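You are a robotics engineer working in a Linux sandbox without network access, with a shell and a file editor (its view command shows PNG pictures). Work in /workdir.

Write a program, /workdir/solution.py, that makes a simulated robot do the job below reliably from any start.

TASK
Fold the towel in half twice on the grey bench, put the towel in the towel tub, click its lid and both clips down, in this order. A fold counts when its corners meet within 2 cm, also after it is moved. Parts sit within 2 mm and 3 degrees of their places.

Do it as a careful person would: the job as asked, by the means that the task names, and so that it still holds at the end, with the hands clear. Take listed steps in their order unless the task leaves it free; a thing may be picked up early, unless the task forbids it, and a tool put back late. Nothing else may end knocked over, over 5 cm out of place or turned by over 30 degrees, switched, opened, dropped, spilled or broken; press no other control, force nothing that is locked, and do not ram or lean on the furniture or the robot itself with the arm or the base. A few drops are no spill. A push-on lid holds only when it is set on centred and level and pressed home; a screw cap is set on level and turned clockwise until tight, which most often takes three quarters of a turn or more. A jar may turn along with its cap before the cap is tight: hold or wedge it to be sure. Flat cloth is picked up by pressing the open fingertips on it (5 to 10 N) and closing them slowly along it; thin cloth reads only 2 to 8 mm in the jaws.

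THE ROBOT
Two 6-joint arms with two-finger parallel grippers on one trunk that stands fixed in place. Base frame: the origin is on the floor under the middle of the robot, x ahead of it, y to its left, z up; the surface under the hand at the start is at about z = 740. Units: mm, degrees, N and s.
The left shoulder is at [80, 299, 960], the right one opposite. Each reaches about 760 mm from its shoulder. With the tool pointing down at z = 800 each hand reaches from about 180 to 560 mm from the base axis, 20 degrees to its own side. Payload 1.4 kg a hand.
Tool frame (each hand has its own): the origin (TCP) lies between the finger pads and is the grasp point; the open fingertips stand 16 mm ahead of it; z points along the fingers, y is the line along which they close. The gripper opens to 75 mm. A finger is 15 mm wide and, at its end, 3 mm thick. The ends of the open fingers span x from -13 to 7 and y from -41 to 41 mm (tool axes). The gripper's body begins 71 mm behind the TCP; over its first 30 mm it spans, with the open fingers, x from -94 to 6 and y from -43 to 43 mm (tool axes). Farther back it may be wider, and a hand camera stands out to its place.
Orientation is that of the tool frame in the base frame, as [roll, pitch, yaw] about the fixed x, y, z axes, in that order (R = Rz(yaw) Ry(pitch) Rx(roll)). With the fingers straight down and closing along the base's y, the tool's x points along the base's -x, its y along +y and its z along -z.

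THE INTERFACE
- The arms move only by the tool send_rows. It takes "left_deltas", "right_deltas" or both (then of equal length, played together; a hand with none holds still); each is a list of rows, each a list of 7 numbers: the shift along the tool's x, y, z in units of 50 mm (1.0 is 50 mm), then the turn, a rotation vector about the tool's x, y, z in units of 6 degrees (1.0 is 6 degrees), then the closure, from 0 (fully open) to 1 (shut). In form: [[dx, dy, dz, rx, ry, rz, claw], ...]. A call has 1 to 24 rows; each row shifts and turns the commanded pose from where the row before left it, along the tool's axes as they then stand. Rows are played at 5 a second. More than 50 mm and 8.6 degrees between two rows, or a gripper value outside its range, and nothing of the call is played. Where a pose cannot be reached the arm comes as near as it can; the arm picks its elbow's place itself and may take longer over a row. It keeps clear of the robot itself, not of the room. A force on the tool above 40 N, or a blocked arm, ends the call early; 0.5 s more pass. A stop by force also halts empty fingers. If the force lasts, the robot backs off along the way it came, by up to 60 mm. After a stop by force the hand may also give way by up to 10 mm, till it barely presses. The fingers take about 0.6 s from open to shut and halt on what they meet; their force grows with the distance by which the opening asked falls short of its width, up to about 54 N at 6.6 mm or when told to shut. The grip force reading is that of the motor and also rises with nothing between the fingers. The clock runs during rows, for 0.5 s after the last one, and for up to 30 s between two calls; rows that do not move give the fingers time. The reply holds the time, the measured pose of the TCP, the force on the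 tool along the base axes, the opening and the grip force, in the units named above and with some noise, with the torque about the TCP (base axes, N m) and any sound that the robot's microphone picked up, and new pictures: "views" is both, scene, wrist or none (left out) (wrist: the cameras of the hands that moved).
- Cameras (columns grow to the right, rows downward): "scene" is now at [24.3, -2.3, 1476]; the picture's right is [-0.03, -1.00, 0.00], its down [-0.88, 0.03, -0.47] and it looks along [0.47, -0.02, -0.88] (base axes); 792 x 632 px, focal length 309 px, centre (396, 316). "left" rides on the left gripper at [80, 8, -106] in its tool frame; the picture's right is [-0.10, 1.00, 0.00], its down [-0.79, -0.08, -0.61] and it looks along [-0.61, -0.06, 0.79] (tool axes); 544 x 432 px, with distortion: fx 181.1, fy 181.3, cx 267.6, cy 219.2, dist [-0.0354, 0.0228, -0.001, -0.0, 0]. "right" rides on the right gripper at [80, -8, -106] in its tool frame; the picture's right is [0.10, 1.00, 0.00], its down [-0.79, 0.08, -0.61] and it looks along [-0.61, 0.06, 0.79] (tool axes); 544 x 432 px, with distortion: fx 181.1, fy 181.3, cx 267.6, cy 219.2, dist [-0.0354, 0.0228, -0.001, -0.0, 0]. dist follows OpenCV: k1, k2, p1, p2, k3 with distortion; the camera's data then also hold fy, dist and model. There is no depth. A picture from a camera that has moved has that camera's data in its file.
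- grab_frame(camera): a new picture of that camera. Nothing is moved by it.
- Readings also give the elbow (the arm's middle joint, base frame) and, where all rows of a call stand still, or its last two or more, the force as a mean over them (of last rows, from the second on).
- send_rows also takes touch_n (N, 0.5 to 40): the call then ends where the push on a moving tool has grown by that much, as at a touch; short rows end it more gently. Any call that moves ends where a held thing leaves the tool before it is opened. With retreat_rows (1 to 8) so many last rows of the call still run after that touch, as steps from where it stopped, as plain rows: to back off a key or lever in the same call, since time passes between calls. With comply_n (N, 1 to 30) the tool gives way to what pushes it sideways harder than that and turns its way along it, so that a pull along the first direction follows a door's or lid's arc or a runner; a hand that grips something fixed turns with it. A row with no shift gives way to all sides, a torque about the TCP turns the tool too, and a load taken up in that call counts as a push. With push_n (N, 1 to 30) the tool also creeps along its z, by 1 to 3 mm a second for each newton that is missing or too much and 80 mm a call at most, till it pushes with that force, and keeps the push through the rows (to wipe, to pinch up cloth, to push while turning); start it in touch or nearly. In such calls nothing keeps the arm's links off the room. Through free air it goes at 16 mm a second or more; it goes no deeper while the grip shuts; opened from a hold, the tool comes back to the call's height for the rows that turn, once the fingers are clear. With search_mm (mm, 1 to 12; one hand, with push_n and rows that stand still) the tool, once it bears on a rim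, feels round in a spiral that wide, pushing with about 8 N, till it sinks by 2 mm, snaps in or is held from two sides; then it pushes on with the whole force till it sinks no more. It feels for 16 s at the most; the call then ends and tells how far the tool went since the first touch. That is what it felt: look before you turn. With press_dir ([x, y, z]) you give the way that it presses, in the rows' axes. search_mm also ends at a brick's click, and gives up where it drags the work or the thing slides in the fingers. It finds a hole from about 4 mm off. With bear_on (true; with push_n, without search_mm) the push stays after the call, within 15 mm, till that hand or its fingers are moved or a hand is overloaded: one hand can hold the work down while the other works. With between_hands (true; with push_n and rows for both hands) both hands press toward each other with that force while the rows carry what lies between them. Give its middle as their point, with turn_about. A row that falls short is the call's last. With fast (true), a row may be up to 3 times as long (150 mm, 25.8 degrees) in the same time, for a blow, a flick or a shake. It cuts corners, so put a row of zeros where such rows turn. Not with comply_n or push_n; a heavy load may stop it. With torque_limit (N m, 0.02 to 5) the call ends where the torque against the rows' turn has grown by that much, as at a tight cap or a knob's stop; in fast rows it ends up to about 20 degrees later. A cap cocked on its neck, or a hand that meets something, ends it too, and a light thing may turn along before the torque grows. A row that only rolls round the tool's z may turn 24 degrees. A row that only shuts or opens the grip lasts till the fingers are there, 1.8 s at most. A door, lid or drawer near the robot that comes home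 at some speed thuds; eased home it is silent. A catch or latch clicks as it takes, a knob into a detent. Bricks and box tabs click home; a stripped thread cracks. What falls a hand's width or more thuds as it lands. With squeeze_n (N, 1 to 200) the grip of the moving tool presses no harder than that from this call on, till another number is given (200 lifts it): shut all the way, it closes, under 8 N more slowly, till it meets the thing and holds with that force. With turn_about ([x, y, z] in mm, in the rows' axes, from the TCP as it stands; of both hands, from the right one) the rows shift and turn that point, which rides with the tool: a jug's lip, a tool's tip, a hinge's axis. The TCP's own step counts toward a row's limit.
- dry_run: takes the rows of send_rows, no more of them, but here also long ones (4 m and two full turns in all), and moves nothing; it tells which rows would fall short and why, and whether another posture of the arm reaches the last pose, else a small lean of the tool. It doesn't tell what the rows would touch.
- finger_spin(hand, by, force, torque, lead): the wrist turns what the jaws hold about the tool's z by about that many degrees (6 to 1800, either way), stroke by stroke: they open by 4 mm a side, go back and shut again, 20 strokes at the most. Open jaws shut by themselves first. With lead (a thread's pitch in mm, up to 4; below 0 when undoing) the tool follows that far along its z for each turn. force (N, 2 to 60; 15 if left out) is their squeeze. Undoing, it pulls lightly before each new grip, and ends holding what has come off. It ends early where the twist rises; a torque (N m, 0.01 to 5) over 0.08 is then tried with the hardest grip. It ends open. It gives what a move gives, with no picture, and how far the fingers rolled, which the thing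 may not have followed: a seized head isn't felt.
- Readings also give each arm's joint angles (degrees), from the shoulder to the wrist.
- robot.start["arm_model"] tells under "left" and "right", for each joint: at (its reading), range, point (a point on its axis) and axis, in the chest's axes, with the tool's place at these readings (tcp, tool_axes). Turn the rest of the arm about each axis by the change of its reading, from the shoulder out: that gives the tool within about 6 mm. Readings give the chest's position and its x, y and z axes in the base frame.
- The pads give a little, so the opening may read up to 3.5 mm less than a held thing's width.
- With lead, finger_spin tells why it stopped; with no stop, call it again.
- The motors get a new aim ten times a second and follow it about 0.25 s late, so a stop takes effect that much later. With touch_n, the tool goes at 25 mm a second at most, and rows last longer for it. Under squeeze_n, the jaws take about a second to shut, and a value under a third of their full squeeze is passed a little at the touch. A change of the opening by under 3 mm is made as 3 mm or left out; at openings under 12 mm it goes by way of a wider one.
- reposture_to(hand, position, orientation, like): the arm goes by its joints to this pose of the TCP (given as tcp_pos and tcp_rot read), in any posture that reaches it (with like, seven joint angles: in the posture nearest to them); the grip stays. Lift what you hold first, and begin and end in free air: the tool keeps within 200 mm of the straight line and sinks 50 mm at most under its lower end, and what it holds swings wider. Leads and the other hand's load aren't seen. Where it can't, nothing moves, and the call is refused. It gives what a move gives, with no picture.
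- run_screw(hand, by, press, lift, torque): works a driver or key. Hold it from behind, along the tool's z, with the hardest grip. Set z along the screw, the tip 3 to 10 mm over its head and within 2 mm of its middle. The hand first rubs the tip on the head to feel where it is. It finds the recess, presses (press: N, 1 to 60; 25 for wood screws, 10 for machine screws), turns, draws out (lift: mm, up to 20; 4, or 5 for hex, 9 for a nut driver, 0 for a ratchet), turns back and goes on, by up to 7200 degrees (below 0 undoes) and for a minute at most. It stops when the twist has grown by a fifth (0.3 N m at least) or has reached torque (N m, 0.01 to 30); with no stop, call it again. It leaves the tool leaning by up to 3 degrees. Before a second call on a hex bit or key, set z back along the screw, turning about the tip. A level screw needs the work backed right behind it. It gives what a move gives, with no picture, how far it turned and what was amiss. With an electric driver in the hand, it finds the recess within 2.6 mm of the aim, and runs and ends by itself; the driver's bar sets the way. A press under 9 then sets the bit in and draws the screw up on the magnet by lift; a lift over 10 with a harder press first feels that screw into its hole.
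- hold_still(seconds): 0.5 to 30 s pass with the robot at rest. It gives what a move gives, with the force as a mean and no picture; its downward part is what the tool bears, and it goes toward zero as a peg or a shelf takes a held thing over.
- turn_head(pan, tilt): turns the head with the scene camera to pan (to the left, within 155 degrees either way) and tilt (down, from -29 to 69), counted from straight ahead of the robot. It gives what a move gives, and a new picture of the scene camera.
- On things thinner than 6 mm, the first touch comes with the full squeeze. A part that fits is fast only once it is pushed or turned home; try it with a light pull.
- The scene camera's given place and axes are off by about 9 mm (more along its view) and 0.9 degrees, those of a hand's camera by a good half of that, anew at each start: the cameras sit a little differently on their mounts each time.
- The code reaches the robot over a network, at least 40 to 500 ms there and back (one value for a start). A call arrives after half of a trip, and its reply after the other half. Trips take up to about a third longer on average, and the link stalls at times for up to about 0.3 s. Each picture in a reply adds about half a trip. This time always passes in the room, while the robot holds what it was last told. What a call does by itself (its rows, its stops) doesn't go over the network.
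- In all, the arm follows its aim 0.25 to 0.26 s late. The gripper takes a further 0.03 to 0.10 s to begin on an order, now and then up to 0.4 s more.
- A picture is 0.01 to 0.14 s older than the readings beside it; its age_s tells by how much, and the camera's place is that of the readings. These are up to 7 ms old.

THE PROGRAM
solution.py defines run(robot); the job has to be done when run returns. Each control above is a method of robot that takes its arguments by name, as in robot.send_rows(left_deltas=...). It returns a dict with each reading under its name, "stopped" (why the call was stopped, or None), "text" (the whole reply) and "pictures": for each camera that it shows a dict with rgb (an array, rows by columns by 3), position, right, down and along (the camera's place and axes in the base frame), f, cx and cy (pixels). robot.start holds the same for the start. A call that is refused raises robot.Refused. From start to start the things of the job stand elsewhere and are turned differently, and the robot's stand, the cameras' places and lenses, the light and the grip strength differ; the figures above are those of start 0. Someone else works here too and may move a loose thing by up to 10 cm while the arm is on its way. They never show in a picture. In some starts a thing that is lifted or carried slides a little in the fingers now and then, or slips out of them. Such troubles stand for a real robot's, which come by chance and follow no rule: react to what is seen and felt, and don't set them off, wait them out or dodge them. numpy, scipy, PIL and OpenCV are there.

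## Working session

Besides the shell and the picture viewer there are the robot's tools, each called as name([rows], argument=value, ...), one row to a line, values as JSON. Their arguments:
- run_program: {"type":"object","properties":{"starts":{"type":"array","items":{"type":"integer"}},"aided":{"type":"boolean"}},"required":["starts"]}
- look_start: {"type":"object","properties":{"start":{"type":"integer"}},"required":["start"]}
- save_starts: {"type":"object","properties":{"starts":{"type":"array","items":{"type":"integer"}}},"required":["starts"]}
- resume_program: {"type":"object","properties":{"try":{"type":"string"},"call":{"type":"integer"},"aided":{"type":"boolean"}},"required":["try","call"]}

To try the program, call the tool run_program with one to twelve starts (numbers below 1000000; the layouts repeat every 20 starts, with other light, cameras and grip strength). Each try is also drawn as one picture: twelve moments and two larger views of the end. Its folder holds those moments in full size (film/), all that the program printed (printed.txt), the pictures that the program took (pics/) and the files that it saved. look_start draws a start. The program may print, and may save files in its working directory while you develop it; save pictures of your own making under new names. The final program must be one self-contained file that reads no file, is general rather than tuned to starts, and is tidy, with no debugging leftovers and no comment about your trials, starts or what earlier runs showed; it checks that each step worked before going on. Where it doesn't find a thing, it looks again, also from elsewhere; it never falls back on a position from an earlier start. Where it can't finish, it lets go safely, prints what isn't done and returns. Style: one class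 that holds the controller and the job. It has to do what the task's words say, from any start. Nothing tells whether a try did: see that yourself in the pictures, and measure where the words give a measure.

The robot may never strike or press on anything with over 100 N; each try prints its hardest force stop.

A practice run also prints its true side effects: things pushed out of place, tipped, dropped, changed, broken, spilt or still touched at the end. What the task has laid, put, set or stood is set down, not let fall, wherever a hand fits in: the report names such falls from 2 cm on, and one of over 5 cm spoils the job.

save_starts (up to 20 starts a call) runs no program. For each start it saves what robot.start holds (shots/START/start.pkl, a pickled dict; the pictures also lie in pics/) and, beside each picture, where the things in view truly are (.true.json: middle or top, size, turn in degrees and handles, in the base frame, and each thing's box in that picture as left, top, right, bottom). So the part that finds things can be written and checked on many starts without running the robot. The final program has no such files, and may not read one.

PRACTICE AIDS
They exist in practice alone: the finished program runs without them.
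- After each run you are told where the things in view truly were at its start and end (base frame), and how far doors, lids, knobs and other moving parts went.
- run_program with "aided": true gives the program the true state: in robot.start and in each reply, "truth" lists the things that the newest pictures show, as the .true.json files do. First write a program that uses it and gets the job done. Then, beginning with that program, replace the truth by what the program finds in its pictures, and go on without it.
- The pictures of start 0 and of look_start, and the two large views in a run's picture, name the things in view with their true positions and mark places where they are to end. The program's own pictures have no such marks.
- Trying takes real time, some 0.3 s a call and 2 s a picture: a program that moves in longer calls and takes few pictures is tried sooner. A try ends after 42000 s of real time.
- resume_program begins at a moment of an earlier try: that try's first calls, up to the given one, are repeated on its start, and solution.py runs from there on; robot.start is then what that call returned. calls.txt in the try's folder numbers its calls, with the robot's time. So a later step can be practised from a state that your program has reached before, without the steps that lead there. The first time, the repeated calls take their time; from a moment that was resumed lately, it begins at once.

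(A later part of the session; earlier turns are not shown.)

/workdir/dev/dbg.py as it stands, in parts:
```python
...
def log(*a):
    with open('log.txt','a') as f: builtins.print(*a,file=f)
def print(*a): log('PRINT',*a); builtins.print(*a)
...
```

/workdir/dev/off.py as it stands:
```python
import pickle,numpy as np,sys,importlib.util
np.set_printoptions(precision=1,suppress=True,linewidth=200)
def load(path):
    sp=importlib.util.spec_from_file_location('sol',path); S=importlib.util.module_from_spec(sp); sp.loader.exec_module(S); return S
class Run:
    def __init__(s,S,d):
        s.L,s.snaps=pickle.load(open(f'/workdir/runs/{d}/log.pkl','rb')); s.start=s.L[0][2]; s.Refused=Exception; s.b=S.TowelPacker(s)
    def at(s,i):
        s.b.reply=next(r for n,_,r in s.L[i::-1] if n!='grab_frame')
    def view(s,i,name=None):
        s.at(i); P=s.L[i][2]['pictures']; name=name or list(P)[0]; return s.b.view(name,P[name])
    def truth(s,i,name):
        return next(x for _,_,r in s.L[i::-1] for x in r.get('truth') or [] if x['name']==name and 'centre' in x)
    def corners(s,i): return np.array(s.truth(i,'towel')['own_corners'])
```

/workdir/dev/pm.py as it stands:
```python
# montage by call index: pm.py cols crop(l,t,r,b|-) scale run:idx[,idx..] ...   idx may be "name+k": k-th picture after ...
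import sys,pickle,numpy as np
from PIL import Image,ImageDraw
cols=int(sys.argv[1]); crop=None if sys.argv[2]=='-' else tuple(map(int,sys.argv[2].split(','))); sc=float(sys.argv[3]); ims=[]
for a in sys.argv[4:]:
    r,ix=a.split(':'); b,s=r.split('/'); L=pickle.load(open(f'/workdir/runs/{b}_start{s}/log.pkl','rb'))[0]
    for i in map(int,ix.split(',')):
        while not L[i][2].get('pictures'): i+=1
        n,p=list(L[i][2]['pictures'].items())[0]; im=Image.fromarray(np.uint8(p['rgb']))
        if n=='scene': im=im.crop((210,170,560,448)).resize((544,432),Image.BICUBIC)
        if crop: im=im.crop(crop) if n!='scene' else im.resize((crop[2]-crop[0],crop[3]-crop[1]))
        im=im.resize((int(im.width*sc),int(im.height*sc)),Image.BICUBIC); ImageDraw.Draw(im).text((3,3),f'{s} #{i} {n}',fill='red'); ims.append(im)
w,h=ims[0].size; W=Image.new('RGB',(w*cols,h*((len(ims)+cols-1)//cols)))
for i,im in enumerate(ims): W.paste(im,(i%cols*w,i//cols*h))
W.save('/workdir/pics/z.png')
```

run_program(starts=[123,140,141,142,144,145,148,149,151,155,157,158], aided=true)

```text
start 123: the program ran to its end; ended at 117 s after 55 calls; force stops 0; side effects: none; picture: runs/035_start123/film.png
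truly, at the start (base frame, mm): towel middle [463.0, -212.0, 742.0], its own corners [[319.0, -388.0, 743.0], [600.0, -389.0, 741.0], [613.0, -38.0, 741.0], [318.0, -35.0, 741.0]], 95% lying open; grey bench top [519.0, 250.0, 740.0], turned -90.0 degrees; towel tub top [652.0, 154.0, 744.0], turned 69.0 degrees; towel tub middle [652.0, 154.0, 769.0], turned 69.0 degrees; blue tub lid middle [389.0, 155.0, 758.0], turned -90.0 degrees; left tub clip middle [389.0, 288.0, 754.0], turned to 99.9 degrees (shut 0.0, open 100.0); right tub clip middle [389.0, 22.0, 754.0], turned to 99.9 degrees (shut 0.0, open 100.0); crumpled t-shirt middle [422.0, 445.0, 770.0], its own corners (two of the hem, then the upper outer ends) [[345.0, 465.0, 742.0], [411.0, 416.0, 744.0], [410.0, 359.0, 741.0], [367.0, 534.0, 741.0]], the middle of its top edge [521.0, 420.0, 749.0], 18% lying open
truly, at the end (base frame, mm): towel middle [406.0, -329.0, 743.0], its own corners [[520.0, -333.0, 743.0], [515.0, -333.0, 747.0], [515.0, -327.0, 741.0], [516.0, -324.0, 742.0]], 27% lying open; grey bench top [519.0, 250.0, 740.0], turned -90.0 degrees; towel tub top [652.0, 154.0, 744.0], turned 69.0 degrees; towel tub middle [652.0, 154.0, 769.0], turned 69.0 degrees; blue tub lid middle [389.0, 155.0, 758.0], turned -90.0 degrees; crumpled t-shirt middle [422.0, 445.0, 770.0], its own corners (two of the hem, then the upper outer ends) [[345.0, 465.0, 742.0], [411.0, 416.0, 744.0], [410.0, 359.0, 741.0], [367.0, 534.0, 741.0]], the middle of its top edge [521.0, 420.0, 749.0], 18% lying open; folded orange t-shirt middle [422.0, 735.0, 771.0], turned -89.0 degrees; folded orange t-shirt middle [431.0, 728.0, 750.0], turned -91.0 degrees; left tub clip middle [389.0, 288.0, 754.0],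 turned to 99.9 degrees (shut 0.0, open 100.0)
truly, parts that move: left tub clip turns from 0 (shut) to 100 (open) degrees: 99.9 at the start, 99.9 to 99.9 on the way, 99.9 at the end; right tub clip turns from 0 (shut) to 100 (open) degrees: 99.9 at the start, 99.9 to 99.9 on the way, 99.9 at the end
Stopped: the corners of the towel do not meet. Not done: put it in the tub, click the lid on, click both clips down, slide the tub back.

start 140: the program ran to its end; ended at 313 s after 117 calls; force stops 0; side effects: none; picture: runs/035_start140/film.png
truly, at the start (base frame, mm): towel middle [389.0, -105.0, 742.0], its own corners [[247.0, -282.0, 743.0], [527.0, -281.0, 741.0], [538.0, 70.0, 741.0], [243.0, 71.0, 741.0]], 95% lying open; grey bench top [469.0, 350.0, 740.0], turned -90.0 degrees; towel tub top [608.0, 284.0, 744.0], turned -103.0 degrees; towel tub middle [608.0, 284.0, 769.0], turned -103.0 degrees; blue tub lid middle [340.0, 230.0, 758.0], turned 95.0 degrees; right tub clip middle [328.0, 362.0, 754.0], turned to 99.8 degrees (shut 0.0, open 100.0); left tub clip middle [352.0, 98.0, 754.0], turned to 99.8 degrees (shut 0.0, open 100.0); crumpled t-shirt middle [372.0, 545.0, 770.0], its own corners (two of the hem, then the upper outer ends) [[295.0, 565.0, 742.0], [361.0, 516.0, 744.0], [360.0, 459.0, 741.0], [317.0, 634.0, 741.0]], the middle of its top edge [471.0, 520.0, 749.0], 18% lying open
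truly, at the end (base frame, mm): grey bench top [469.0, 350.0, 740.0], turned -90.0 degrees; towel tub middle [605.0, 274.0, 769.0], turned -103.0 degrees; blue tub lid middle [605.0, 274.0, 808.0], turned 77.0 degrees; crumpled t-shirt middle [372.0, 545.0, 770.0], its own corners (two of the hem, then the upper outer ends) [[295.0, 565.0, 742.0], [361.0, 516.0, 744.0], [360.0, 459.0, 741.0], [317.0, 634.0, 741.0]], the middle of its top edge [471.0, 520.0, 749.0], 18% lying open; folded orange t-shirt middle [372.0, 835.0, 771.0], turned -89.0 degrees; folded orange t-shirt middle [381.0, 828.0, 750.0], turned -91.0 degrees; right tub clip middle [632.0, 392.0, 785.0], turned to -0.0 degrees (shut 0.0, open 100.0)
truly, parts that move: right tub clip turns from 0 (shut) to 100 (open) degrees: 99.8 at the start, -0 to 99.8 on the way, -0 at the end; left tub clip turns from 0 (shut) to 100 (open) degrees: 99.8 at the start, -0 to 99.8 on the way, -0 at the end
The towel lies folded in the tub, and the lid and both clips are down.

start 141: the program ran to its end; ended at 350 s after 151 calls; force stops 0; side effects: none; picture: runs/035_start141/film.png
truly, at the start (base frame, mm): towel middle [389.0, -105.0, 742.0], its own corners [[247.0, -282.0, 743.0], [527.0, -281.0, 741.0], [538.0, 70.0, 741.0], [243.0, 71.0, 741.0]], 95% lying open; grey bench top [469.0, 350.0, 740.0], turned -90.0 degrees; towel tub top [600.0, 241.0, 744.0], turned -95.0 degrees; towel tub middle [600.0, 241.0, 769.0], turned -95.0 degrees; blue tub lid middle [337.0, 254.0, 758.0], turned -92.0 degrees; crumpled t-shirt middle [372.0, 545.0, 770.0], its own corners (two of the hem, then the upper outer ends) [[295.0, 565.0, 742.0], [361.0, 516.0, 744.0], [360.0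, 459.0, 741.0], [317.0, 634.0, 741.0]], the middle of its top edge [471.0, 520.0, 749.0], 18% lying open; left tub clip middle [340.0, 386.0, 754.0], turned to 99.9 degrees (shut 0.0, open 100.0); right tub clip middle [333.0, 121.0, 754.0], turned to 99.9 degrees (shut 0.0, open 100.0); folded orange t-shirt middle [372.0, 835.0, 771.0], turned -89.0 degrees; folded orange t-shirt middle [381.0, 828.0, 750.0], turned -91.0 degrees
truly, at the end (base frame, mm): grey bench top [469.0, 350.0, 740.0], turned -90.0 degrees; towel tub middle [597.0, 233.0, 769.0], turned -95.0 degrees; blue tub lid middle [597.0, 233.0, 808.0], turned -95.0 degrees; crumpled t-shirt middle [372.0, 545.0, 770.0], its own corners (two of the hem, then the upper outer ends) [[295.0, 565.0, 742.0], [361.0, 516.0, 744.0], [360.0, 459.0, 741.0], [317.0, 634.0, 741.0]], the middle of its top edge [471.0, 520.0, 749.0], 18% lying open; folded orange t-shirt middle [372.0, 835.0, 771.0], turned -89.0 degrees; folded orange t-shirt middle [381.0, 828.0, 750.0], turned -91.0 degrees; left tub clip middle [606.0, 353.0, 785.0], turned to -0.0 degrees (shut 0.0, open 100.0)
truly, parts that move: left tub clip turns from 0 (shut) to 100 (open) degrees: 99.9 at the start, -0 to 99.9 on the way, -0 at the end; right tub clip turns from 0 (shut) to 100 (open) degrees: 99.9 at the start, -0 to 99.9 on the way, -0 at the end
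The towel lies folded in the tub, and the lid and both clips are down.

start 142: the program ran to its end; ended at 191 s after 97 calls; force stops 0; side effects: none; picture: runs/035_start142/film.png
truly, at the start (base frame, mm): towel middle [339.0, -205.0, 742.0], its own corners [[197.0, -382.0, 743.0], [477.0, -381.0, 741.0], [488.0, -30.0, 741.0], [193.0, -29.0, 741.0]], 95% lying open; grey bench top [419.0, 250.0, 740.0], turned -90.0 degrees; towel tub top [569.0, 120.0, 744.0], turned 92.0 degrees; towel tub middle [569.0, 120.0, 769.0], turned 92.0 degrees; blue tub lid middle [284.0, 181.0, 758.0], turned -87.0 degrees; crumpled t-shirt middle [322.0, 445.0, 770.0], its own corners (two of the hem, then the upper outer ends) [[245.0, 465.0, 742.0], [311.0, 416.0, 744.0], [310.0, 359.0, 741.0], [267.0, 534.0, 741.0]], the middle of its top edge [421.0, 420.0, 749.0], 18% lying open; left tub clip middle [278.0, 313.0, 754.0], turned to 99.9 degrees (shut 0.0, open 100.0); right tub clip middle [290.0, 49.0, 754.0], turned to 99.9 degrees (shut 0.0, open 100.0); folded orange t-shirt middle [322.0, 735.0, 771.0], turned -89.0 degrees; folded orange t-shirt middle [331.0, 728.0, 750.0], turned -91.0 degrees
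truly, at the end (base frame, mm): towel middle [462.0, -154.0, 744.0], its own corners [[251.0, -199.0, 744.0], [482.0, -374.0, 741.0], [667.0, -71.0, 741.0], [415.0, 16.0, 741.0]], 84% lying open; grey bench top [419.0, 250.0, 740.0], turned -90.0 degrees; towel tub top [574.0, 132.0, 744.0], turned 90.0 degrees; towel tub middle [574.0, 132.0, 769.0], turned 90.0 degrees; blue tub lid middle [284.0, 181.0, 758.0], turned -87.0 degrees; crumpled t-shirt middle [322.0, 445.0, 770.0], its own corners (two of the hem, then the upper outer ends) [[245.0, 465.0, 742.0], [311.0, 416.0, 744.0], [310.0, 359.0, 741.0], [267.0, 534.0, 741.0]], the middle of its top edge [421.0, 420.0, 749.0], 18% lying open; folded orange t-shirt middle [322.0, 735.0, 771.0], turned -89.0 degrees; folded orange t-shirt middle [331.0, 728.0, 750.0], turned -91.0 degrees; left tub clip middle [278.0, 313.0, 754.0], turned to 99.9 degrees (shut 0.0, open 100.0)
truly, parts that move: left tub clip turns from 0 (shut) to 100 (open) degrees: 99.9 at the start, 99.9 to 99.9 on the way, 99.9 at the end; right tub clip turns from 0 (shut) to 100 (open) degrees: 99.9 at the start, 99.9 to 99.9 on the way, 99.9 at the end
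Stopped: the left hand cannot reach [503. -31. 791.]. Not done: fold the towel once, fold it again, put it in the tub, click the lid on, click both clips down, slide the tub back.

start 144: the program ran to its end; ended at 393 s after 158 calls; force stops 0; side effects: none; picture: runs/035_start144/film.png
truly, at the start (base frame, mm): towel middle [389.0, -155.0, 742.0], its own corners [[247.0, -332.0, 743.0], [527.0, -331.0, 741.0], [538.0, 20.0, 741.0], [243.0, 21.0, 741.0]], 95% lying open; grey bench top [469.0, 300.0, 740.0], turned -90.0 degrees; towel tub top [599.0, 161.0, 744.0], turned 96.0 degrees; towel tub middle [599.0, 161.0, 769.0], turned 96.0 degrees; blue tub lid middle [336.0, 170.0, 758.0], turned -86.0 degrees; left tub clip middle [328.0, 303.0, 754.0], turned to 99.9 degrees (shut 0.0, open 100.0); right tub clip middle [345.0, 38.0, 754.0], turned to 99.9 degrees (shut 0.0, open 100.0); crumpled t-shirt middle [372.0, 495.0, 770.0], its own corners (two of the hem, then the upper outer ends) [[295.0, 515.0, 742.0], [361.0, 466.0, 744.0], [360.0, 409.0, 741.0], [317.0, 584.0, 741.0]], the middle of its top edge [471.0, 470.0, 749.0], 18% lying open
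truly, at the end (base frame, mm): grey bench top [469.0, 300.0, 740.0], turned -90.0 degrees; towel tub middle [587.0, 160.0, 769.0], turned 97.0 degrees; blue tub lid middle [587.0, 160.0, 808.0], turned -83.0 degrees; crumpled t-shirt middle [372.0, 495.0, 770.0], its own corners (two of the hem, then the upper outer ends) [[295.0, 515.0, 742.0], [361.0, 466.0, 744.0], [360.0, 409.0, 741.0], [317.0, 584.0, 741.0]], the middle of its top edge [471.0, 470.0, 749.0], 18% lying open; folded orange t-shirt middle [372.0, 785.0, 771.0], turned -89.0 degrees; folded orange t-shirt middle [381.0, 778.0, 750.0], turned -91.0 degrees
truly, parts that move: left tub clip turns from 0 (shut) to 100 (open) degrees: 99.9 at the start, -0 to 99.9 on the way, -0 at the end; right tub clip turns from 0 (shut) to 100 (open) degrees: 99.9 at the start, -0 to 99.9 on the way, -0 at the end
The towel lies folded in the tub, and the lid and both clips are down.

start 145: the program ran to its end; ended at 645 s after 268 calls; force stops 0; side effects: none; picture: runs/035_start145/film.png
truly, at the start (base frame, mm): towel middle [407.0, -41.0, 742.0], its own corners [[253.0, -208.0, 743.0], [532.0, -227.0, 741.0], [568.0, 123.0, 741.0], [273.0, 145.0, 741.0]], 94% lying open; grey bench top [519.0, 400.0, 740.0], turned -90.0 degrees; towel tub top [672.0, 378.0, 744.0], turned -8.0 degrees; towel tub middle [672.0, 378.0, 769.0], turned -8.0 degrees; blue tub lid middle [380.0, 329.0, 758.0], turned -95.0 degrees; left tub clip middle [391.0, 461.0, 754.0], turned to 99.9 degrees (shut 0.0, open 100.0); crumpled t-shirt middle [422.0, 595.0, 770.0], its own corners (two of the hem, then the upper outer ends) [[345.0, 615.0, 742.0], [411.0, 566.0, 744.0], [410.0,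 509.0, 741.0], [367.0, 684.0, 741.0]], the middle of its top edge [521.0, 570.0, 749.0], 18% lying open; right tub clip middle [369.0, 197.0, 754.0], turned to 99.9 degrees (shut 0.0, open 100.0)
truly, at the end (base frame, mm): grey bench top [519.0, 400.0, 740.0], turned -90.0 degrees; towel tub middle [666.0, 370.0, 769.0], turned -9.0 degrees; blue tub lid middle [666.0, 370.0, 808.0], turned -9.0 degrees; crumpled t-shirt middle [422.0, 595.0, 770.0], its own corners (two of the hem, then the upper outer ends) [[345.0, 615.0, 742.0], [411.0, 566.0, 744.0], [410.0, 509.0, 741.0], [367.0, 684.0, 741.0]], the middle of its top edge [521.0, 570.0, 749.0], 18% lying open; left tub clip middle [547.0, 389.0, 785.0], turned to -0.0 degrees (shut 0.0, open 100.0); folded orange t-shirt middle [422.0, 885.0, 771.0], turned -89.0 degrees; folded orange t-shirt middle [431.0, 878.0, 750.0], turned -91.0 degrees
truly, parts that move: left tub clip turns from 0 (shut) to 100 (open) degrees: 99.9 at the start, -0 to 99.9 on the way, -0 at the end; right tub clip turns from 0 (shut) to 100 (open) degrees: 99.9 at the start, -0 to 99.9 on the way, -0 at the end; mailer front wall turns from 90 (shut) to 0 (open) degrees: 0 at the start, 0 to 0 on the way, 0 at the end
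The towel lies folded in the tub, and the lid and both clips are down.

start 148: the program ran to its end; ended at 277 s after 124 calls; force stops 0; side effects: none; picture: runs/035_start148/film.png
truly, at the start (base frame, mm): towel middle [413.0, -111.0, 742.0], its own corners [[268.0, -286.0, 743.0], [549.0, -289.0, 741.0], [564.0, 62.0, 741.0], [269.0, 67.0, 741.0]], 94% lying open; grey bench top [469.0, 300.0, 740.0], turned -90.0 degrees; towel tub top [602.0, 266.0, 744.0], turned -3.0 degrees; towel tub middle [602.0, 266.0, 769.0], turned -3.0 degrees; blue tub lid middle [335.0, 210.0, 758.0], turned -97.0 degrees; right tub clip middle [319.0, 79.0, 754.0], turned to 99.9 degrees (shut 0.0, open 100.0); left tub clip middle [351.0, 342.0, 754.0], turned to 99.9 degrees (shut 0.0, open 100.0); crumpled t-shirt middle [372.0, 495.0, 770.0], its own corners (two of the hem, then the upper outer ends) [[295.0, 515.0, 742.0], [361.0, 466.0, 744.0], [360.0, 409.0, 741.0], [317.0, 584.0, 741.0]], the middle of its top edge [471.0, 470.0, 749.0], 18% lying open
truly, at the end (base frame, mm): grey bench top [469.0, 300.0, 740.0], turned -90.0 degrees; towel tub middle [590.0, 265.0, 769.0], turned -3.0 degrees; blue tub lid middle [590.0, 265.0, 808.0], turned -3.0 degrees; crumpled t-shirt middle [372.0, 495.0, 770.0], its own corners (two of the hem, then the upper outer ends) [[295.0, 515.0, 742.0], [361.0, 466.0, 744.0], [360.0, 409.0, 741.0], [317.0, 584.0, 741.0]], the middle of its top edge [471.0, 470.0, 749.0], 18% lying open; folded orange t-shirt middle [372.0, 785.0, 771.0], turned -89.0 degrees; folded orange t-shirt middle [381.0, 778.0, 750.0], turned -91.0 degrees; left tub clip middle [470.0, 271.0, 785.0], turned to -0.0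 degrees (shut 0.0, open 100.0)
truly, parts that move: right tub clip turns from 0 (shut) to 100 (open) degrees: 99.9 at the start, -0 to 99.9 on the way, -0 at the end; left tub clip turns from 0 (shut) to 100 (open) degrees: 99.9 at the start, -0 to 99.9 on the way, -0 at the end
The towel lies folded in the tub, and the lid and both clips are down.

start 149: the program ran to its end; ended at 269 s after 120 calls; force stops 0; side effects: none; picture: runs/035_start149/film.png
truly, at the start (base frame, mm): towel middle [477.0, -39.0, 742.0], its own corners [[327.0, -210.0, 743.0], [607.0, -221.0, 741.0], [634.0, 129.0, 741.0], [339.0, 143.0, 741.0]], 94% lying open; grey bench top [519.0, 400.0, 740.0], turned -90.0 degrees; towel tub top [657.0, 331.0, 744.0], turned -100.0 degrees; towel tub middle [657.0, 331.0, 769.0], turned -100.0 degrees; blue tub lid middle [384.0, 353.0, 758.0], turned -88.0 degrees; right tub clip middle [388.0, 221.0, 754.0], turned to 99.9 degrees (shut 0.0, open 100.0); left tub clip middle [380.0, 486.0, 754.0], turned to 99.9 degrees (shut 0.0, open 100.0); crumpled t-shirt middle [422.0, 595.0, 770.0], its own corners (two of the hem, then the upper outer ends) [[345.0, 615.0, 742.0], [411.0, 566.0, 744.0], [410.0, 509.0, 741.0], [367.0, 684.0, 741.0]], the middle of its top edge [521.0, 570.0, 749.0], 18% lying open
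truly, at the end (base frame, mm): grey bench top [519.0, 400.0, 740.0], turned -90.0 degrees; towel tub middle [659.0, 312.0, 769.0], turned -102.0 degrees; blue tub lid middle [659.0, 312.0, 808.0], turned -101.0 degrees; crumpled t-shirt middle [422.0, 595.0, 770.0], its own corners (two of the hem, then the upper outer ends) [[345.0, 615.0, 742.0], [411.0, 566.0, 744.0], [410.0, 509.0, 741.0], [367.0, 684.0, 741.0]], the middle of its top edge [521.0, 570.0, 749.0], 18% lying open; folded orange t-shirt middle [422.0, 885.0, 771.0], turned -89.0 degrees; folded orange t-shirt middle [431.0, 878.0, 750.0], turned -91.0 degrees
truly, parts that move: right tub clip turns from 0 (shut) to 100 (open) degrees: 99.9 at the start, -0 to 99.9 on the way, -0 at the end; left tub clip turns from 0 (shut) to 100 (open) degrees: 99.9 at the start, -0 to 99.9 on the way, -0 at the end; mailer front wall turns from 90 (shut) to 0 (open) degrees: 0 at the start, 0 to 0 on the way, 0 at the end
The towel lies folded in the tub, and the lid and both clips are down.

start 151: the program ran to its end; ended at 308 s after 119 calls; force stops 0; side effects: none; picture: runs/035_start151/film.png
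truly, at the start (base frame, mm): towel middle [461.0, -158.0, 742.0], its own corners [[324.0, -340.0, 743.0], [605.0, -330.0, 741.0], [604.0, 22.0, 741.0], [309.0, 13.0, 741.0]], 94% lying open; grey bench top [519.0, 300.0, 740.0], turned -90.0 degrees; towel tub top [653.0, 190.0, 744.0], turned -9.0 degrees; towel tub middle [653.0, 190.0, 769.0], turned -9.0 degrees; blue tub lid middle [387.0, 178.0, 758.0], turned -91.0 degrees; crumpled t-shirt middle [422.0, 495.0, 770.0], its own corners (two of the hem, then the upper outer ends) [[345.0, 515.0, 742.0], [411.0, 466.0, 744.0], [410.0, 409.0, 741.0], [367.0, 584.0, 741.0]], the middle of its top edge [521.0, 470.0, 749.0], 18% lying open; left tub clip middle [389.0, 311.0, 754.0], turned to 99.9 degrees (shut 0.0, open 100.0); right tub clip middle [384.0, 46.0, 754.0], turned to 99.9 degrees (shut 0.0, open 100.0); folded orange t-shirt middle [422.0, 785.0, 771.0], turned -89.0 degrees; folded orange t-shirt middle [431.0, 778.0, 750.0], turned -91.0 degrees
truly, at the end (base frame, mm): grey bench top [519.0, 300.0, 740.0], turned -90.0 degrees; towel tub middle [650.0, 174.0, 769.0], turned -10.0 degrees; blue tub lid middle [650.0, 174.0, 808.0], turned -10.0 degrees; crumpled t-shirt middle [422.0, 495.0, 770.0], its own corners (two of the hem, then the upper outer ends) [[345.0, 515.0, 742.0], [411.0, 466.0, 744.0], [410.0, 409.0, 741.0], [367.0, 584.0, 741.0]], the middle of its top edge [521.0, 470.0, 749.0], 18% lying open; folded orange t-shirt middle [422.0, 785.0, 771.0], turned -89.0 degrees; folded orange t-shirt middle [431.0, 778.0, 750.0], turned -91.0 degrees
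truly, parts that move: left tub clip turns from 0 (shut) to 100 (open) degrees: 99.9 at the start, -0 to 99.9 on the way, -0 at the end; right tub clip turns from 0 (shut) to 100 (open) degrees: 99.9 at the start, -0 to 99.9 on the way, -0 at the end; mailer front wall turns from 90 (shut) to 0 (open) degrees: 0 at the start, 0 to 0 on the way, 0 at the end
The towel lies folded in the tub, and the lid and both clips are down.

start 155: the program ran to its end; ended at 283 s after 121 calls; force stops 0; side effects: none; picture: runs/035_start155/film.png
truly, at the start (base frame, mm): towel middle [518.0, -155.0, 742.0], its own corners [[375.0, -332.0, 743.0], [656.0, -332.0, 741.0], [667.0, 20.0, 741.0], [372.0, 21.0, 741.0]], 94% lying open; towel tub top [696.0, 251.0, 744.0], turned 6.0 degrees; towel tub middle [696.0, 251.0, 769.0], turned 6.0 degrees; blue tub lid middle [429.0, 185.0, 758.0], turned -84.0 degrees; left tub clip middle [416.0, 316.0, 754.0], turned to 99.9 degrees (shut 0.0, open 100.0); right tub clip middle [442.0, 53.0, 754.0], turned to 99.9 degrees (shut 0.0, open 100.0); crumpled t-shirt middle [472.0, 495.0, 770.0], its own corners (two of the hem, then the upper outer ends) [[395.0, 515.0, 742.0], [461.0, 466.0, 744.0], [460.0, 409.0, 741.0], [417.0, 584.0, 741.0]], the middle of its top edge [571.0, 470.0, 749.0], 18% lying open
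truly, at the end (base frame, mm): grey bench top [569.0, 300.0, 740.0], turned -90.0 degrees; towel tub middle [684.0, 248.0, 769.0], turned 6.0 degrees; blue tub lid middle [684.0, 248.0, 808.0], turned 6.0 degrees; crumpled t-shirt middle [472.0, 495.0, 770.0], its own corners (two of the hem, then the upper outer ends) [[395.0, 515.0, 742.0], [461.0, 466.0, 744.0], [460.0, 409.0, 741.0], [417.0, 584.0, 741.0]], the middle of its top edge [571.0, 470.0, 749.0], 18% lying open; folded orange t-shirt middle [472.0, 785.0, 771.0], turned -89.0 degrees; folded orange t-shirt middle [481.0, 778.0, 750.0], turned -91.0 degrees
truly, parts that move: left tub clip turns from 0 (shut) to 100 (open) degrees: 99.9 at the start, -0 to 99.9 on the way, -0 at the end; right tub clip turns from 0 (shut) to 100 (open) degrees: 99.9 at the start, -0 to 99.9 on the way, -0 at the end; mailer right front ear turns from 90 (shut) to 0 (open) degrees: -0 at the start, -0 to -0 on the way, -0 at the end; mailer front wall turns from 90 (shut) to 0 (open) degrees: 0 at the start, 0 to 0 on the way, 0 at the end
The towel lies folded in the tub, and the lid and both clips are down.

start 157: the program ran to its end; ended at 415 s after 187 calls; force stops 0; side effects: none; picture: runs/035_start157/film.png
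truly, at the start (base frame, mm): towel middle [428.0, -167.0, 742.0], its own corners [[268.0, -328.0, 743.0], [547.0, -357.0, 741.0], [594.0, -9.0, 741.0], [301.0, 23.0, 741.0]], 94% lying open; grey bench top [469.0, 250.0, 740.0], turned -90.0 degrees; towel tub top [607.0, 186.0, 744.0], turned -84.0 degrees; towel tub middle [607.0, 186.0, 769.0], turned -84.0 degrees; blue tub lid middle [346.0, 156.0, 758.0], turned -89.0 degrees; right tub clip middle [349.0, 23.0, 754.0], turned to 99.9 degrees (shut 0.0, open 100.0); crumpled t-shirt middle [372.0, 445.0, 770.0], its own corners (two of the hem, then the upper outer ends) [[295.0, 465.0, 742.0], [361.0, 416.0, 744.0], [360.0, 359.0, 741.0], [317.0, 534.0, 741.0]], the middle of its top edge [471.0, 420.0, 749.0], 18% lying open; left tub clip middle [343.0, 288.0, 754.0], turned to 99.9 degrees (shut 0.0, open 100.0); folded orange t-shirt middle [372.0, 735.0, 771.0], turned -89.0 degrees; folded orange t-shirt middle [381.0, 728.0, 750.0], turned -91.0 degrees
truly, at the end (base frame, mm): grey bench top [469.0, 250.0, 740.0], turned -90.0 degrees; towel tub middle [592.0, 186.0, 769.0], turned -83.0 degrees; blue tub lid middle [592.0, 186.0, 808.0], turned -83.0 degrees; crumpled t-shirt middle [372.0, 445.0, 770.0], its own corners (two of the hem, then the upper outer ends) [[295.0, 465.0, 742.0], [361.0, 416.0, 744.0], [360.0, 359.0, 741.0], [317.0, 534.0, 741.0]], the middle of its top edge [471.0, 420.0, 749.0], 18% lying open; folded orange t-shirt middle [372.0, 735.0, 771.0], turned -89.0 degrees; folded orange t-shirt middle [381.0, 728.0, 750.0], turned -91.0 degrees
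truly, parts that move: right tub clip turns from 0 (shut) to 100 (open) degrees: 99.9 at the start, -0 to 99.9 on the way, -0 at the end; left tub clip turns from 0 (shut) to 100 (open) degrees: 99.9 at the start, -0 to 99.9 on the way, -0 at the end
The towel lies folded in the tub, and the lid and both clips are down.

start 158: the program ran to its end; ended at 324 s after 148 calls; force stops 0; side effects: none; picture: runs/035_start158/film.png
truly, at the start (base frame, mm): towel middle [460.0, -4.0, 742.0], its own corners [[305.0, -170.0, 743.0], [585.0, -190.0, 741.0], [621.0, 160.0, 741.0], [327.0, 182.0, 741.0]], 94% lying open; grey bench top [519.0, 450.0, 740.0], turned -90.0 degrees; towel tub top [646.0, 409.0, 744.0], turned -101.0 degrees; towel tub middle [646.0, 409.0, 769.0], turned -101.0 degrees; blue tub lid middle [390.0, 349.0, 758.0], turned -89.0 degrees; right tub clip middle [392.0, 216.0, 754.0], turned to 99.9 degrees (shut 0.0, open 100.0); left tub clip middle [388.0, 482.0, 754.0], turned to 99.9 degrees (shut 0.0, open 100.0)
truly, at the end (base frame, mm): grey bench top [519.0, 450.0, 740.0], turned -90.0 degrees; towel tub middle [634.0, 412.0, 769.0], turned -100.0 degrees; blue tub lid middle [634.0, 412.0, 808.0], turned -100.0 degrees; crumpled t-shirt middle [422.0, 645.0, 770.0], its own corners (two of the hem, then the upper outer ends) [[345.0, 665.0, 742.0], [411.0, 616.0, 744.0], [410.0, 559.0, 741.0], [367.0, 734.0, 741.0]], the middle of its top edge [521.0, 620.0, 749.0], 18% lying open; left tub clip middle [655.0, 530.0, 785.0], turned to -0.0 degrees (shut 0.0, open 100.0)
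truly, parts that move: right tub clip turns from 0 (shut) to 100 (open) degrees: 99.9 at the start, -0 to 99.9 on the way, -0 at the end; left tub clip turns from 0 (shut) to 100 (open) degrees: 99.9 at the start, -0 to 99.9 on the way, -0 at the end; mailer front wall turns from 90 (shut) to 0 (open) degrees: 0 at the start, 0 to 0 on the way, 0 at the end
The towel lies folded in the tub, and the lid and both clips are down.
```

```bash
cd /workdir/dev; cp core.py core_035.py; cp job.py job_035.py; python3 n2.py 035; python3 n3.py 035 | cut -c1-175; python3 n4.py 035; for s in 123 140 141 142 144 145 148 149 151 155 157 158; do echo -n "$s "; grep -A4 ' pinch ' ../runs/035_start$s/log.txt | grep see_pinch | sed 's/ *see_pinch (left/ | l/; s/ *see_pinch (right/ r/' | tr -d '\n()'; echo; done
```

```text
start lie | F1 | folded spread (side out) | turned | in tub | end | grips z/opening | slides
 123 x |  6  3 |  9 ( -4   6) | 10 (  2   8) | 10 top 17 | 8/2.9 | 0 1 pinches 2
 140 x |  7  6 |  8 ( -3   2) | 10 ( -2   3) |  9 (  2  -4) |  8 top 19 | 7/3.1 9/4.4 | 0 2 pinches 1
 141 x |  6 36 | 34 (  4  14) | 21 (  2  14) | 24 (  2   8) | 25 top 26 | 6/3.2 8/4.6 | 1 2 pinches 2
142 -
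 144 x |  7 10 | 16 ( -5  11) | 16 ( -5  10) | 10 ( -2   4) | 10 top 18 | 6/2.9 6/4.6 | 0 2 pinches 3
 145 a |  9  7 | 21 (-13   8) | 20 (-12   9) | 24 (-12  18) | 24 top 24 | 1/2.9 3/5.4 | 0 2 pinches 6
 148 a |  9  5 | 50 (-44  11) | 46 (-39  17) | 54 (-44  24) | 53 top 34 | 5/3.2 8/4.4 | 0 1 pinches 1
 149 x |  6  9 | 16 (-10   2) | 16 ( -9   4) | 20 (  0 -12) | 21 top 22 | 5/2.6 7/4.8 | 0 2 pinches 1
 151 a |  9  7 | 12 ( -6   4) | 13 ( -6   4) | 23 ( -8  18) | 23 top 24 | 7/2.9 8/5.0 | 0 2 pinches 1
 155 a | 10  7 | 17 ( -4  -8) | 20 ( -4  -6) | 10 ( -5   1) |  9 top 26 | 3/3.1 8/4.6 | 0 1 pinches 1
 157 x |  6  6 |  7 ( -1   1) | 10 ( -2   1) | 20 (  3  -8) | 20 top 25 | 6/3.0 5/5.1 | 0 1 pinches 4
 158 x |  8 13 | 12 ( -6   0) | 15 ( -7   2) | 33 (  2 -10) | 33 top 27 | 2/2.8 5/4.5 | 1 2 pinches 2
start lie | after F1: c0-c1, c3-c2 (x y) | at grip: same, z of c0 c1 | hanging c0-c1 c3-c2 | folded: c0 c1 c2 c3 about mean
 123 x | ( -4  -3)( -3  -1) | ( -4  -2)( -3  -1) z 22  19 | ( -3  -1) | (  1   5)(  3   1)( -0  -3)( -3  -4) | (  4  -4)( -2  -4)( -2   2)( -0   5)
 140 x | ( -5  -4)( -5  -4) | ( -7  -3)( -5  -4) z 24  21 | ( -5  -4) | ( -0   4)(  4  -2)(  0   0)( -4  -2) | (  2  -1)( -1   4)( -3  -2)(  1  -2)
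 141 x | ( -4   2)(-29 -22) | ( -4   1)(-26 -23) z 25  22 | (-26 -24) | ( -4   7)( -1   7)( 15   4)(-11 -19) | (  1  -6)(  0  -3)(-11  -3)(  9  12)
142 -
 144 x | ( -3  -5)( -9  -6) | ( -3  -3)( -8  -6) z 20  16 | ( -8  -6) | (  2   8)(  3   4)(  0  -4)( -5  -8) | ( -0  -6)( -1   3)( -2  -0)(  4   4)
 145 a | ( -6  -3)( -6  -5) | (-12   2)( -6  -6) z 30  16 | ( -6  -5) | (  6   8)(  7   0)( -4  -2)( -9  -7) | ( -4  10)( -8   8)(  5  -8)(  8 -10)
 148 a | ( -8  -3)( -5  -3) | ( -8  -1)( -5  -3) z 29  25 | ( -5  -3) | ( 19   8)( 25   2)(-21  -4)(-24  -6) | (-20  12)(-25  12)( 21 -12)( 23 -12)
 149 x | ( -2  -5)( -6  -7) | ( -2  -4)( -7  -8) z 25  18 | ( -6  -7) | (  5   5)(  4  -3)( -2   2)( -8  -5) | ( -1   2)(  1  12)( -3  -8)(  2  -5)
 151 a | ( -6  -7)( -5  -6) | ( -5  -6)( -6  -7) z 17  14 | ( -5  -7) | (  1   6)(  5  -3)( -0   1)( -5  -5) | ( -2  11)( -6   6)(  2  -7)(  5 -11)
 155 a | ( -7  -6)( -7  -2) | ( -7  -5)( -6  -3) z 21  17 | ( -7  -3) | (  1   2)(  3 -10)(  2   5)( -5   3) | ( -0   4)( -4  -4)( -0  -2)(  4   1)
 157 x | ( -4  -2)( -6  -2) | ( -5  -2)( -6  -3) z 23  20 | ( -6  -3) | ( -0   2)(  2  -2)(  2   0)( -4  -2) | (  3   3)(  0   6)( -8 -12)(  5   4)
 158 x | ( -7   3)( -2 -13) | ( -7   3)( -2 -12) z 25  24 | ( -2 -12) | (  1   0)(  5   0)( -2   6)( -4  -6) | (  2   3)( -1   7)( -9 -20)(  7   9)
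start lie gripz | bench err | depth seen, true (c0 c1), held | left end seen - true mean, moved | hand-goal | flap laid, freed | out
 123 x 22.3 |  6.4 | 22.6, 24.2 22.2 |  2.2,  1.0  1.0 | -0.3 z13.1 | 24.1 14.1, 26.0 22.1 |  6.5  turn -1.1 -1.5
 140 x 23.6 |  2.5 | 19.7, 16.2 13.2 | -0.1,  2.5  2.5 | -1.8 z14.5 | 19.7 14.8, 22.7 17.8 |  2.1  turn -0.5 -1.8
 141 x 21.1 |  3.9 | 18.3, 19.0 19.8 | 11.5,  5.5  5.5 |  1.0 z16.2 | 21.3 17.3, 21.4 21.3 | 14.6  turn -3.4 0.2
142 -
 144 x 19.8 |  1.6 | 21.8, 19.4 16.4 |  0.8,  3.0  3.0 |  1.5 z13.7 | 24.1 17.2, 29.1 25.1 | 11.0  turn 0.7 -0.0
 145 a 19.3 | -0.3 | 22.7, 19.8 21.6 | -1.1, -1.0  5.0 |  1.1 z 9.9 | 35.4 -9.5, 44.4 36.4 |  8.6  turn 0.1 0.2
 148 a 25.4 |  2.5 | 23.9, 14.9 14.1 |  1.4,  0.5  0.5 | -0.6 z15.1 | 42.0 32.0, 41.0 35.0 | 11.2  turn 1.7 -0.0
 149 x 24.3 |  9.9 | 20.1, 19.9 16.0 |  6.1,  0.0  0.0 | -1.0 z17.0 | 15.4  7.4, 16.4  8.4 |  2.4  turn -0.9 -0.9
 151 a 20.5 |  7.4 | 24.1, 28.4 22.5 |  5.7,  1.0  4.5 |  0.8 z14.3 | 21.8 14.7, 32.9 23.8 |  3.4  turn 0.6 0.2
 155 a 23.7 |  nan | 23.0, 13.5  8.7 | -2.5,  0.0  2.5 | -0.2 z14.1 | 26.8 14.9, 27.8 15.8 | -8.0  turn 1.5 0.2
 157 x 22.9 | -1.5 | 21.1, 11.1  9.2 | -4.2,  0.0  3.5 | -1.3 z12.1 | 23.8 18.9, 25.8 21.8 |  1.0  turn 2.4 -0.0
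 158 x 24.2 |  9.1 | 16.3, 14.5 17.4 |  7.9,  6.0 11.0 |  0.7 z14.6 |  9.5  8.6, 11.5 11.6 |  0.1  turn -0.8 -0.7
123  | l 251 -1.5 19.8 2.9 r 295 -5.1 -2.9 0.00 | l 255 -2.9 8.0 2.0 r 266 4.4 1.5 1.9
140  | l 257 -2.4 7.9 2.1 r 263 2.3 5.5 1.8
141  | l 235 5.9 34 2.1 r 261 2.3 3.7 2.1 | l 260 -4.7 10.8 1.8 r 261 1.6 3.6 1.8
142  | l 262 7.4 22.8 1.6 r 266 1.9 5.6 1.9 | l 256 -6.5 46 1.9 r 265 3.5 4.3 1.9 | l 204 56 39 0.00 r 254 -0.95 1.0 1.9
144  | l 243 5.7 19.7 1.7 r 266 3.8 2.4 2.1 | l 236 4.2 1.5 1.9 r 265 3.9 0.89 2.1 | l 260 -4.5 8.9 1.9 r 264 3.2 3.0 1.9
145  | l 243 2.7 16.7 1.8 r 267 2.4 1.0 1.8 | l 233 5.9 31 2.2 r 266 2.4 2.5 1.8 | l 236 6.4 37 1.8 r 266 2.6 2.8 1.8 | l 255 -5.4 6.2 1.8 r 263 3.2 5.0 1.8 | l 231 9.0 31 2.2 r 267 2.3 1.6 1.8 | l 261 -1.5 -13.5 1.8 r 263 3.0 5.6 1.8
148  | l 261 -2.1 8.2 2.0 r 264 2.3 5.8 2.0
149  | l 258 -2.7 8.5 1.9 r 263 3.3 6.5 2.2
151  | l 261 -4.7 8.0 1.9 r 264 2.3 5.9 1.9
155  | l 255 -2.8 9.4 2.0 r 264 2.0 6.6 1.9
157  | l 255 -1.9 31 1.7 r 265 1.4 3.1 1.9 | l 257 -6.1 30 1.9 r 266 1.0 2.4 2.1 | l 280 16.9 -13.5 0.00 r 260 1.2 7.4 1.9 | l 258 -1.7 -9.2 1.9 r 264 2.0 1.5 2.1
158  | l 244 3.5 24.5 2.0 r 263 2.5 3.5 2.2 | l 264 1.7 11.7 1.7 r 261 1.4 3.7 2.0
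```

```bash
cd /workdir/dev && tail -n 14 ../runs/035_start123/log.txt | cut -c1-150 | head -9; cat > p1.py <<'EOF'
# midline pinches: where the tips stood before (mm beyond the midline, away from the robot) against the outcome
import sys,re,glob,numpy as np
rows=[]
for d in sorted(glob.glob('/workdir/runs/0[23]?_start*')):
    try: txt=open(d+'/log.txt').read()
    except Exception: continue
    b=int(d.split('/')[-1][:3]); last={}; n=0; after=0
    if b<int(sys.argv[1]): continue
    for l in txt.split('\n'):
        if re.match(r'#\d+ t\d+ r\d+ pinch +l.* r\(',l): n+=1; after=2
        m=re.match(r' +see_pinch \((\w+) \((\S+) (\S+) ([^)]+)\) ([^)]+)\)',l)
        if m:
            h=m[1]; u,v,notch,o=map(float,m.groups()[1:]); sd=1 if h=='left' else -1
            ln,off=(u,v+sd*{'left':4.3,'right':1.3}[h]*(b==35)) if b>=35 else (u+v,(u-v)/2)
            if after:
                after-=1; good=o>=1.5 and ln>=last[h][0]-38 and abs(off)<=5.5 and notch<=13
                rows.append((h,n,-sd*last[h][1],last[h][0],good,-sd*off,ln,notch,o,d[-12:]))
            last[h]=ln,off
for h in('left','right'):
  for first in(True,False):
    print(h,'first' if first else 'later',end=': ')
    for lo,hi in((-30,-5),(-5,-3),(-3,-1.5),(-1.5,0),(0,1.5),(1.5,3),(3,30)):
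        g=[r[4] for r in rows if r[0]==h and (r[1]==1)==first and lo<=r[2]<hi]; print(f'[{lo},{hi}) {sum(g)}/{len(g)}',end='  ')
    print()
if len(sys.argv)>2:
  for r in rows:
    if r[1]==1 and not r[4]: print(r[0],'before %.1f %.0f after %.1f %.0f notch %.0f o %.1f'%(r[2],r[3],*r[5:9]),r[9])
EOF
python3 p1.py 26 1
```

```text
#43 t89 r1144 second_fold  r(397 -188 58) e2 o29.8 | d 6 3 9 7 x9 c0(331 -175 743) c3(327 -184 742) top 758
#44 t91 r1151 see_folded  r(421 -304 111) e2 o74.6 | 
    box ((405 132 6.0) -1.3 (152 184))
    see_folded ((403 49 6.0) -1.3)
#46 t95 r1159 slide_folded  r(403 -266 21.4) e1 o74.6 | 
#48 t104 r1489 slide_folded  r(402 -328 25.8) e4 o74.6 | d 6 3 9 8 x10 c0(520 -333 743) c3(516 -324 742) top 757
#49 t107 r1500 see_folded  r(429 -366 109) e1 o74.6 | 
    box ((408 73 6.0) -41 (182 156))
PRINT Stopped: the corners of the towel do not meet. Not done: put it in the tub, click the lid on, click both clips down, slide the tub back.
left first: [-30,-5) 3/8  [-5,-3) 1/2  [-3,-1.5) 15/19  [-1.5,0) 27/27  [0,1.5) 8/12  [1.5,3) 9/11  [3,30) 0/0  
left later: [-30,-5) 3/4  [-5,-3) 1/6  [-3,-1.5) 1/4  [-1.5,0) 2/2  [0,1.5) 3/6  [1.5,3) 4/5  [3,30) 0/0  
right first: [-30,-5) 0/0  [-5,-3) 0/0  [-3,-1.5) 3/3  [-1.5,0) 7/8  [0,1.5) 36/36  [1.5,3) 30/32  [3,30) 0/0  
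right later: [-30,-5) 0/0  [-5,-3) 0/0  [-3,-1.5) 5/5  [-1.5,0) 8/8  [0,1.5) 10/11  [1.5,3) 4/4  [3,30) 0/0  
left before -2.0 294 after -12.5 231 notch 36 o 1.4 s/027_start2
left before -2.0 292 after -13.5 265 notch 9 o 6.2 s/027_start4
left before -0.0 292 after -11.0 280 notch 4 o 0.0 /028_start80
left before -2.5 291 after -8.5 289 notch -1 o 0.0 /028_start96
left before 1.0 290 after -2.0 238 notch 20 o 2.0 /029_start89
right before 2.5 297 after 10.5 243 notch 12 o 2.0 /029_start92
left before 1.5 295 after -0.5 259 notch 16 o 1.3 032_start107
left before 0.5 291 after -0.5 239 notch 19 o 2.0 032_start111
left before 0.5 281 after -3.0 254 notch 26 o 1.8 032_start117
left before 1.5 297 after -10.5 289 notch -0 o 0.0 034_start107
right before -0.5 297 after -11.5 277 notch 15 o 0.0 034_start123
left before -2.0 292 after 0.5 263 notch 24 o 1.8 034_start132
right before 2.0 296 after 7.5 245 notch 11 o 2.0 034_start132
left before -6.7 293 after -10.2 235 notch 34 o 2.1 035_start141
left before -5.5 291 after -11.7 262 notch 23 o 1.6 035_start142
left before -6.2 293 after -10.0 243 notch 20 o 1.7 035_start144
left before -5.3 291 after -7.0 243 notch 17 o 1.8 035_start145
left before -3.4 290 after -2.4 255 notch 31 o 1.7 035_start157
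left before -5.9 292 after -7.8 244 notch 24 o 2.0 035_start158
```

```bash
cd /workdir/dev && grep -E '^#' ../runs/035_start141/log.txt | sed -n '4,22p' | cut -c1-150; python3 - <<'EOF'
import re
t=open('/workdir/runs/035_start141/log.txt').read()
k=[int(m) for m in re.findall(r'#(\d+) t\d+ r\d+ pinch ',t)]; f=int(re.search(r'#(\d+) t\d+ r\d+ see_folded',t)[1]); s=int(re.search(r'#(\d+) t\d+ r\d+ second_fold',t)[1])
import os; os.system(f'python3 pm.py 3 - 0.8 035/141:{k[0]+1},{k[1]-2},{k[1]+1},{f+1},{s+1} 035/148:'+str(int(re.search(r'#(\d+) t\d+ r\d+ second_fold',open('/workdir/runs/035_start148/log.txt').read())[1])+1))
EOF
```

```text
#7 t21 r128 drag_towel  r(534 -173 27.8) e3 o75.0 | d 295 296 352 358 x463 c0(273 -290 743) c3(258 62 741) top 746
#8 t23 r134 drag_towel  r(389 -244 70) e2 o75.0 | 
#9 t27 r151 hover  l(388 32 54) e3 o40.0 r(406 -241 53) e3 o39.6 | 
#12 t31 r190 press  l(402 29.8 0.49) e2 o40.0 r(419 -243 3.0) e2 o39.6 | 
#16 t38 r328 pinch  l(403 28.6 0.34) e3 o2.1 r(420 -243 2.6) e3 o2.1 | d 261 237 355 358 x440 c0(291 -288 744) c3(292 67 741) top 769
#19 t46 r502 release  l(402 33 45) e6 o55.2 r(417 -244 47) e5 o54.7 | d 296 271 353 358 x458 c0(264 -284 744) c3(267 69 741) top 756
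#20 t47 r509 hover  l(404 36 49) e3 o40.2 r(417 -240 49) e2 o39.8 | 
#23 t52 r526 drag_towel  l(507 -29.6 69) e4 o74.8 r(386 -380 106) e5 o39.8 | 
#24 t57 r581 drag_towel  l(552 -24.1 20.4) e11 o74.8 | d 295 290 352 355 x460 c0(289 -266 744) c3(305 86 741) top 749
#25 t59 r586 drag_towel  l(395 41 67) e5 o74.8 | 
#26 t63 r601 hover  l(416 41 48) e3 o39.8 r(410 -237 52) e3 o39.8 | 
#29 t68 r620 drag_towel  l(320 -21.4 66) e7 o74.8 r(379 -376 106) e6 o39.8 | 
#30 t72 r669 drag_towel  l(293 -20.7 26.2) e5 o74.8 | d 296 291 354 355 x461 c0(268 -267 744) c3(275 87 741) top 749
#31 t74 r676 drag_towel  l(444 44 68) e3 o74.8 | 
#32 t78 r692 hover  l(427 45 53) e2 o39.8 r(435 -228 51) e2 o39.8 | 
#35 t82 r726 press  l(413 50 0.56) e3 o39.8 r(414 -225 2.9) e4 o39.8 | d 296 291 354 355 x461 c0(268 -267 744) c3(275 87 741) top 748
#38 t87 r824 pinch  l(418 48 -0.06) e2 o1.8 r(417 -225 3.1) e3 o1.8 | d 261 262 356 359 x444 c0(286 -269 744) c3(287 87 741) top 760
#41 t92 r954 first_fold  l(290 -5.7 151) e5 o1.8 r(294 -276 154) e3 o1.8 | d 17 56 318 354 x347 c0(279 -309 756) c3(260 9.0 759) top 905
#42 t97 r1027 first_fold  l(464 -6.2 8.7) e3 o1.8 r(463 -274 8.8) e6 o1.8 | d 6 36 331 359 x357 c0(325 -311 745) c3(330 20.0 741) top 764
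```

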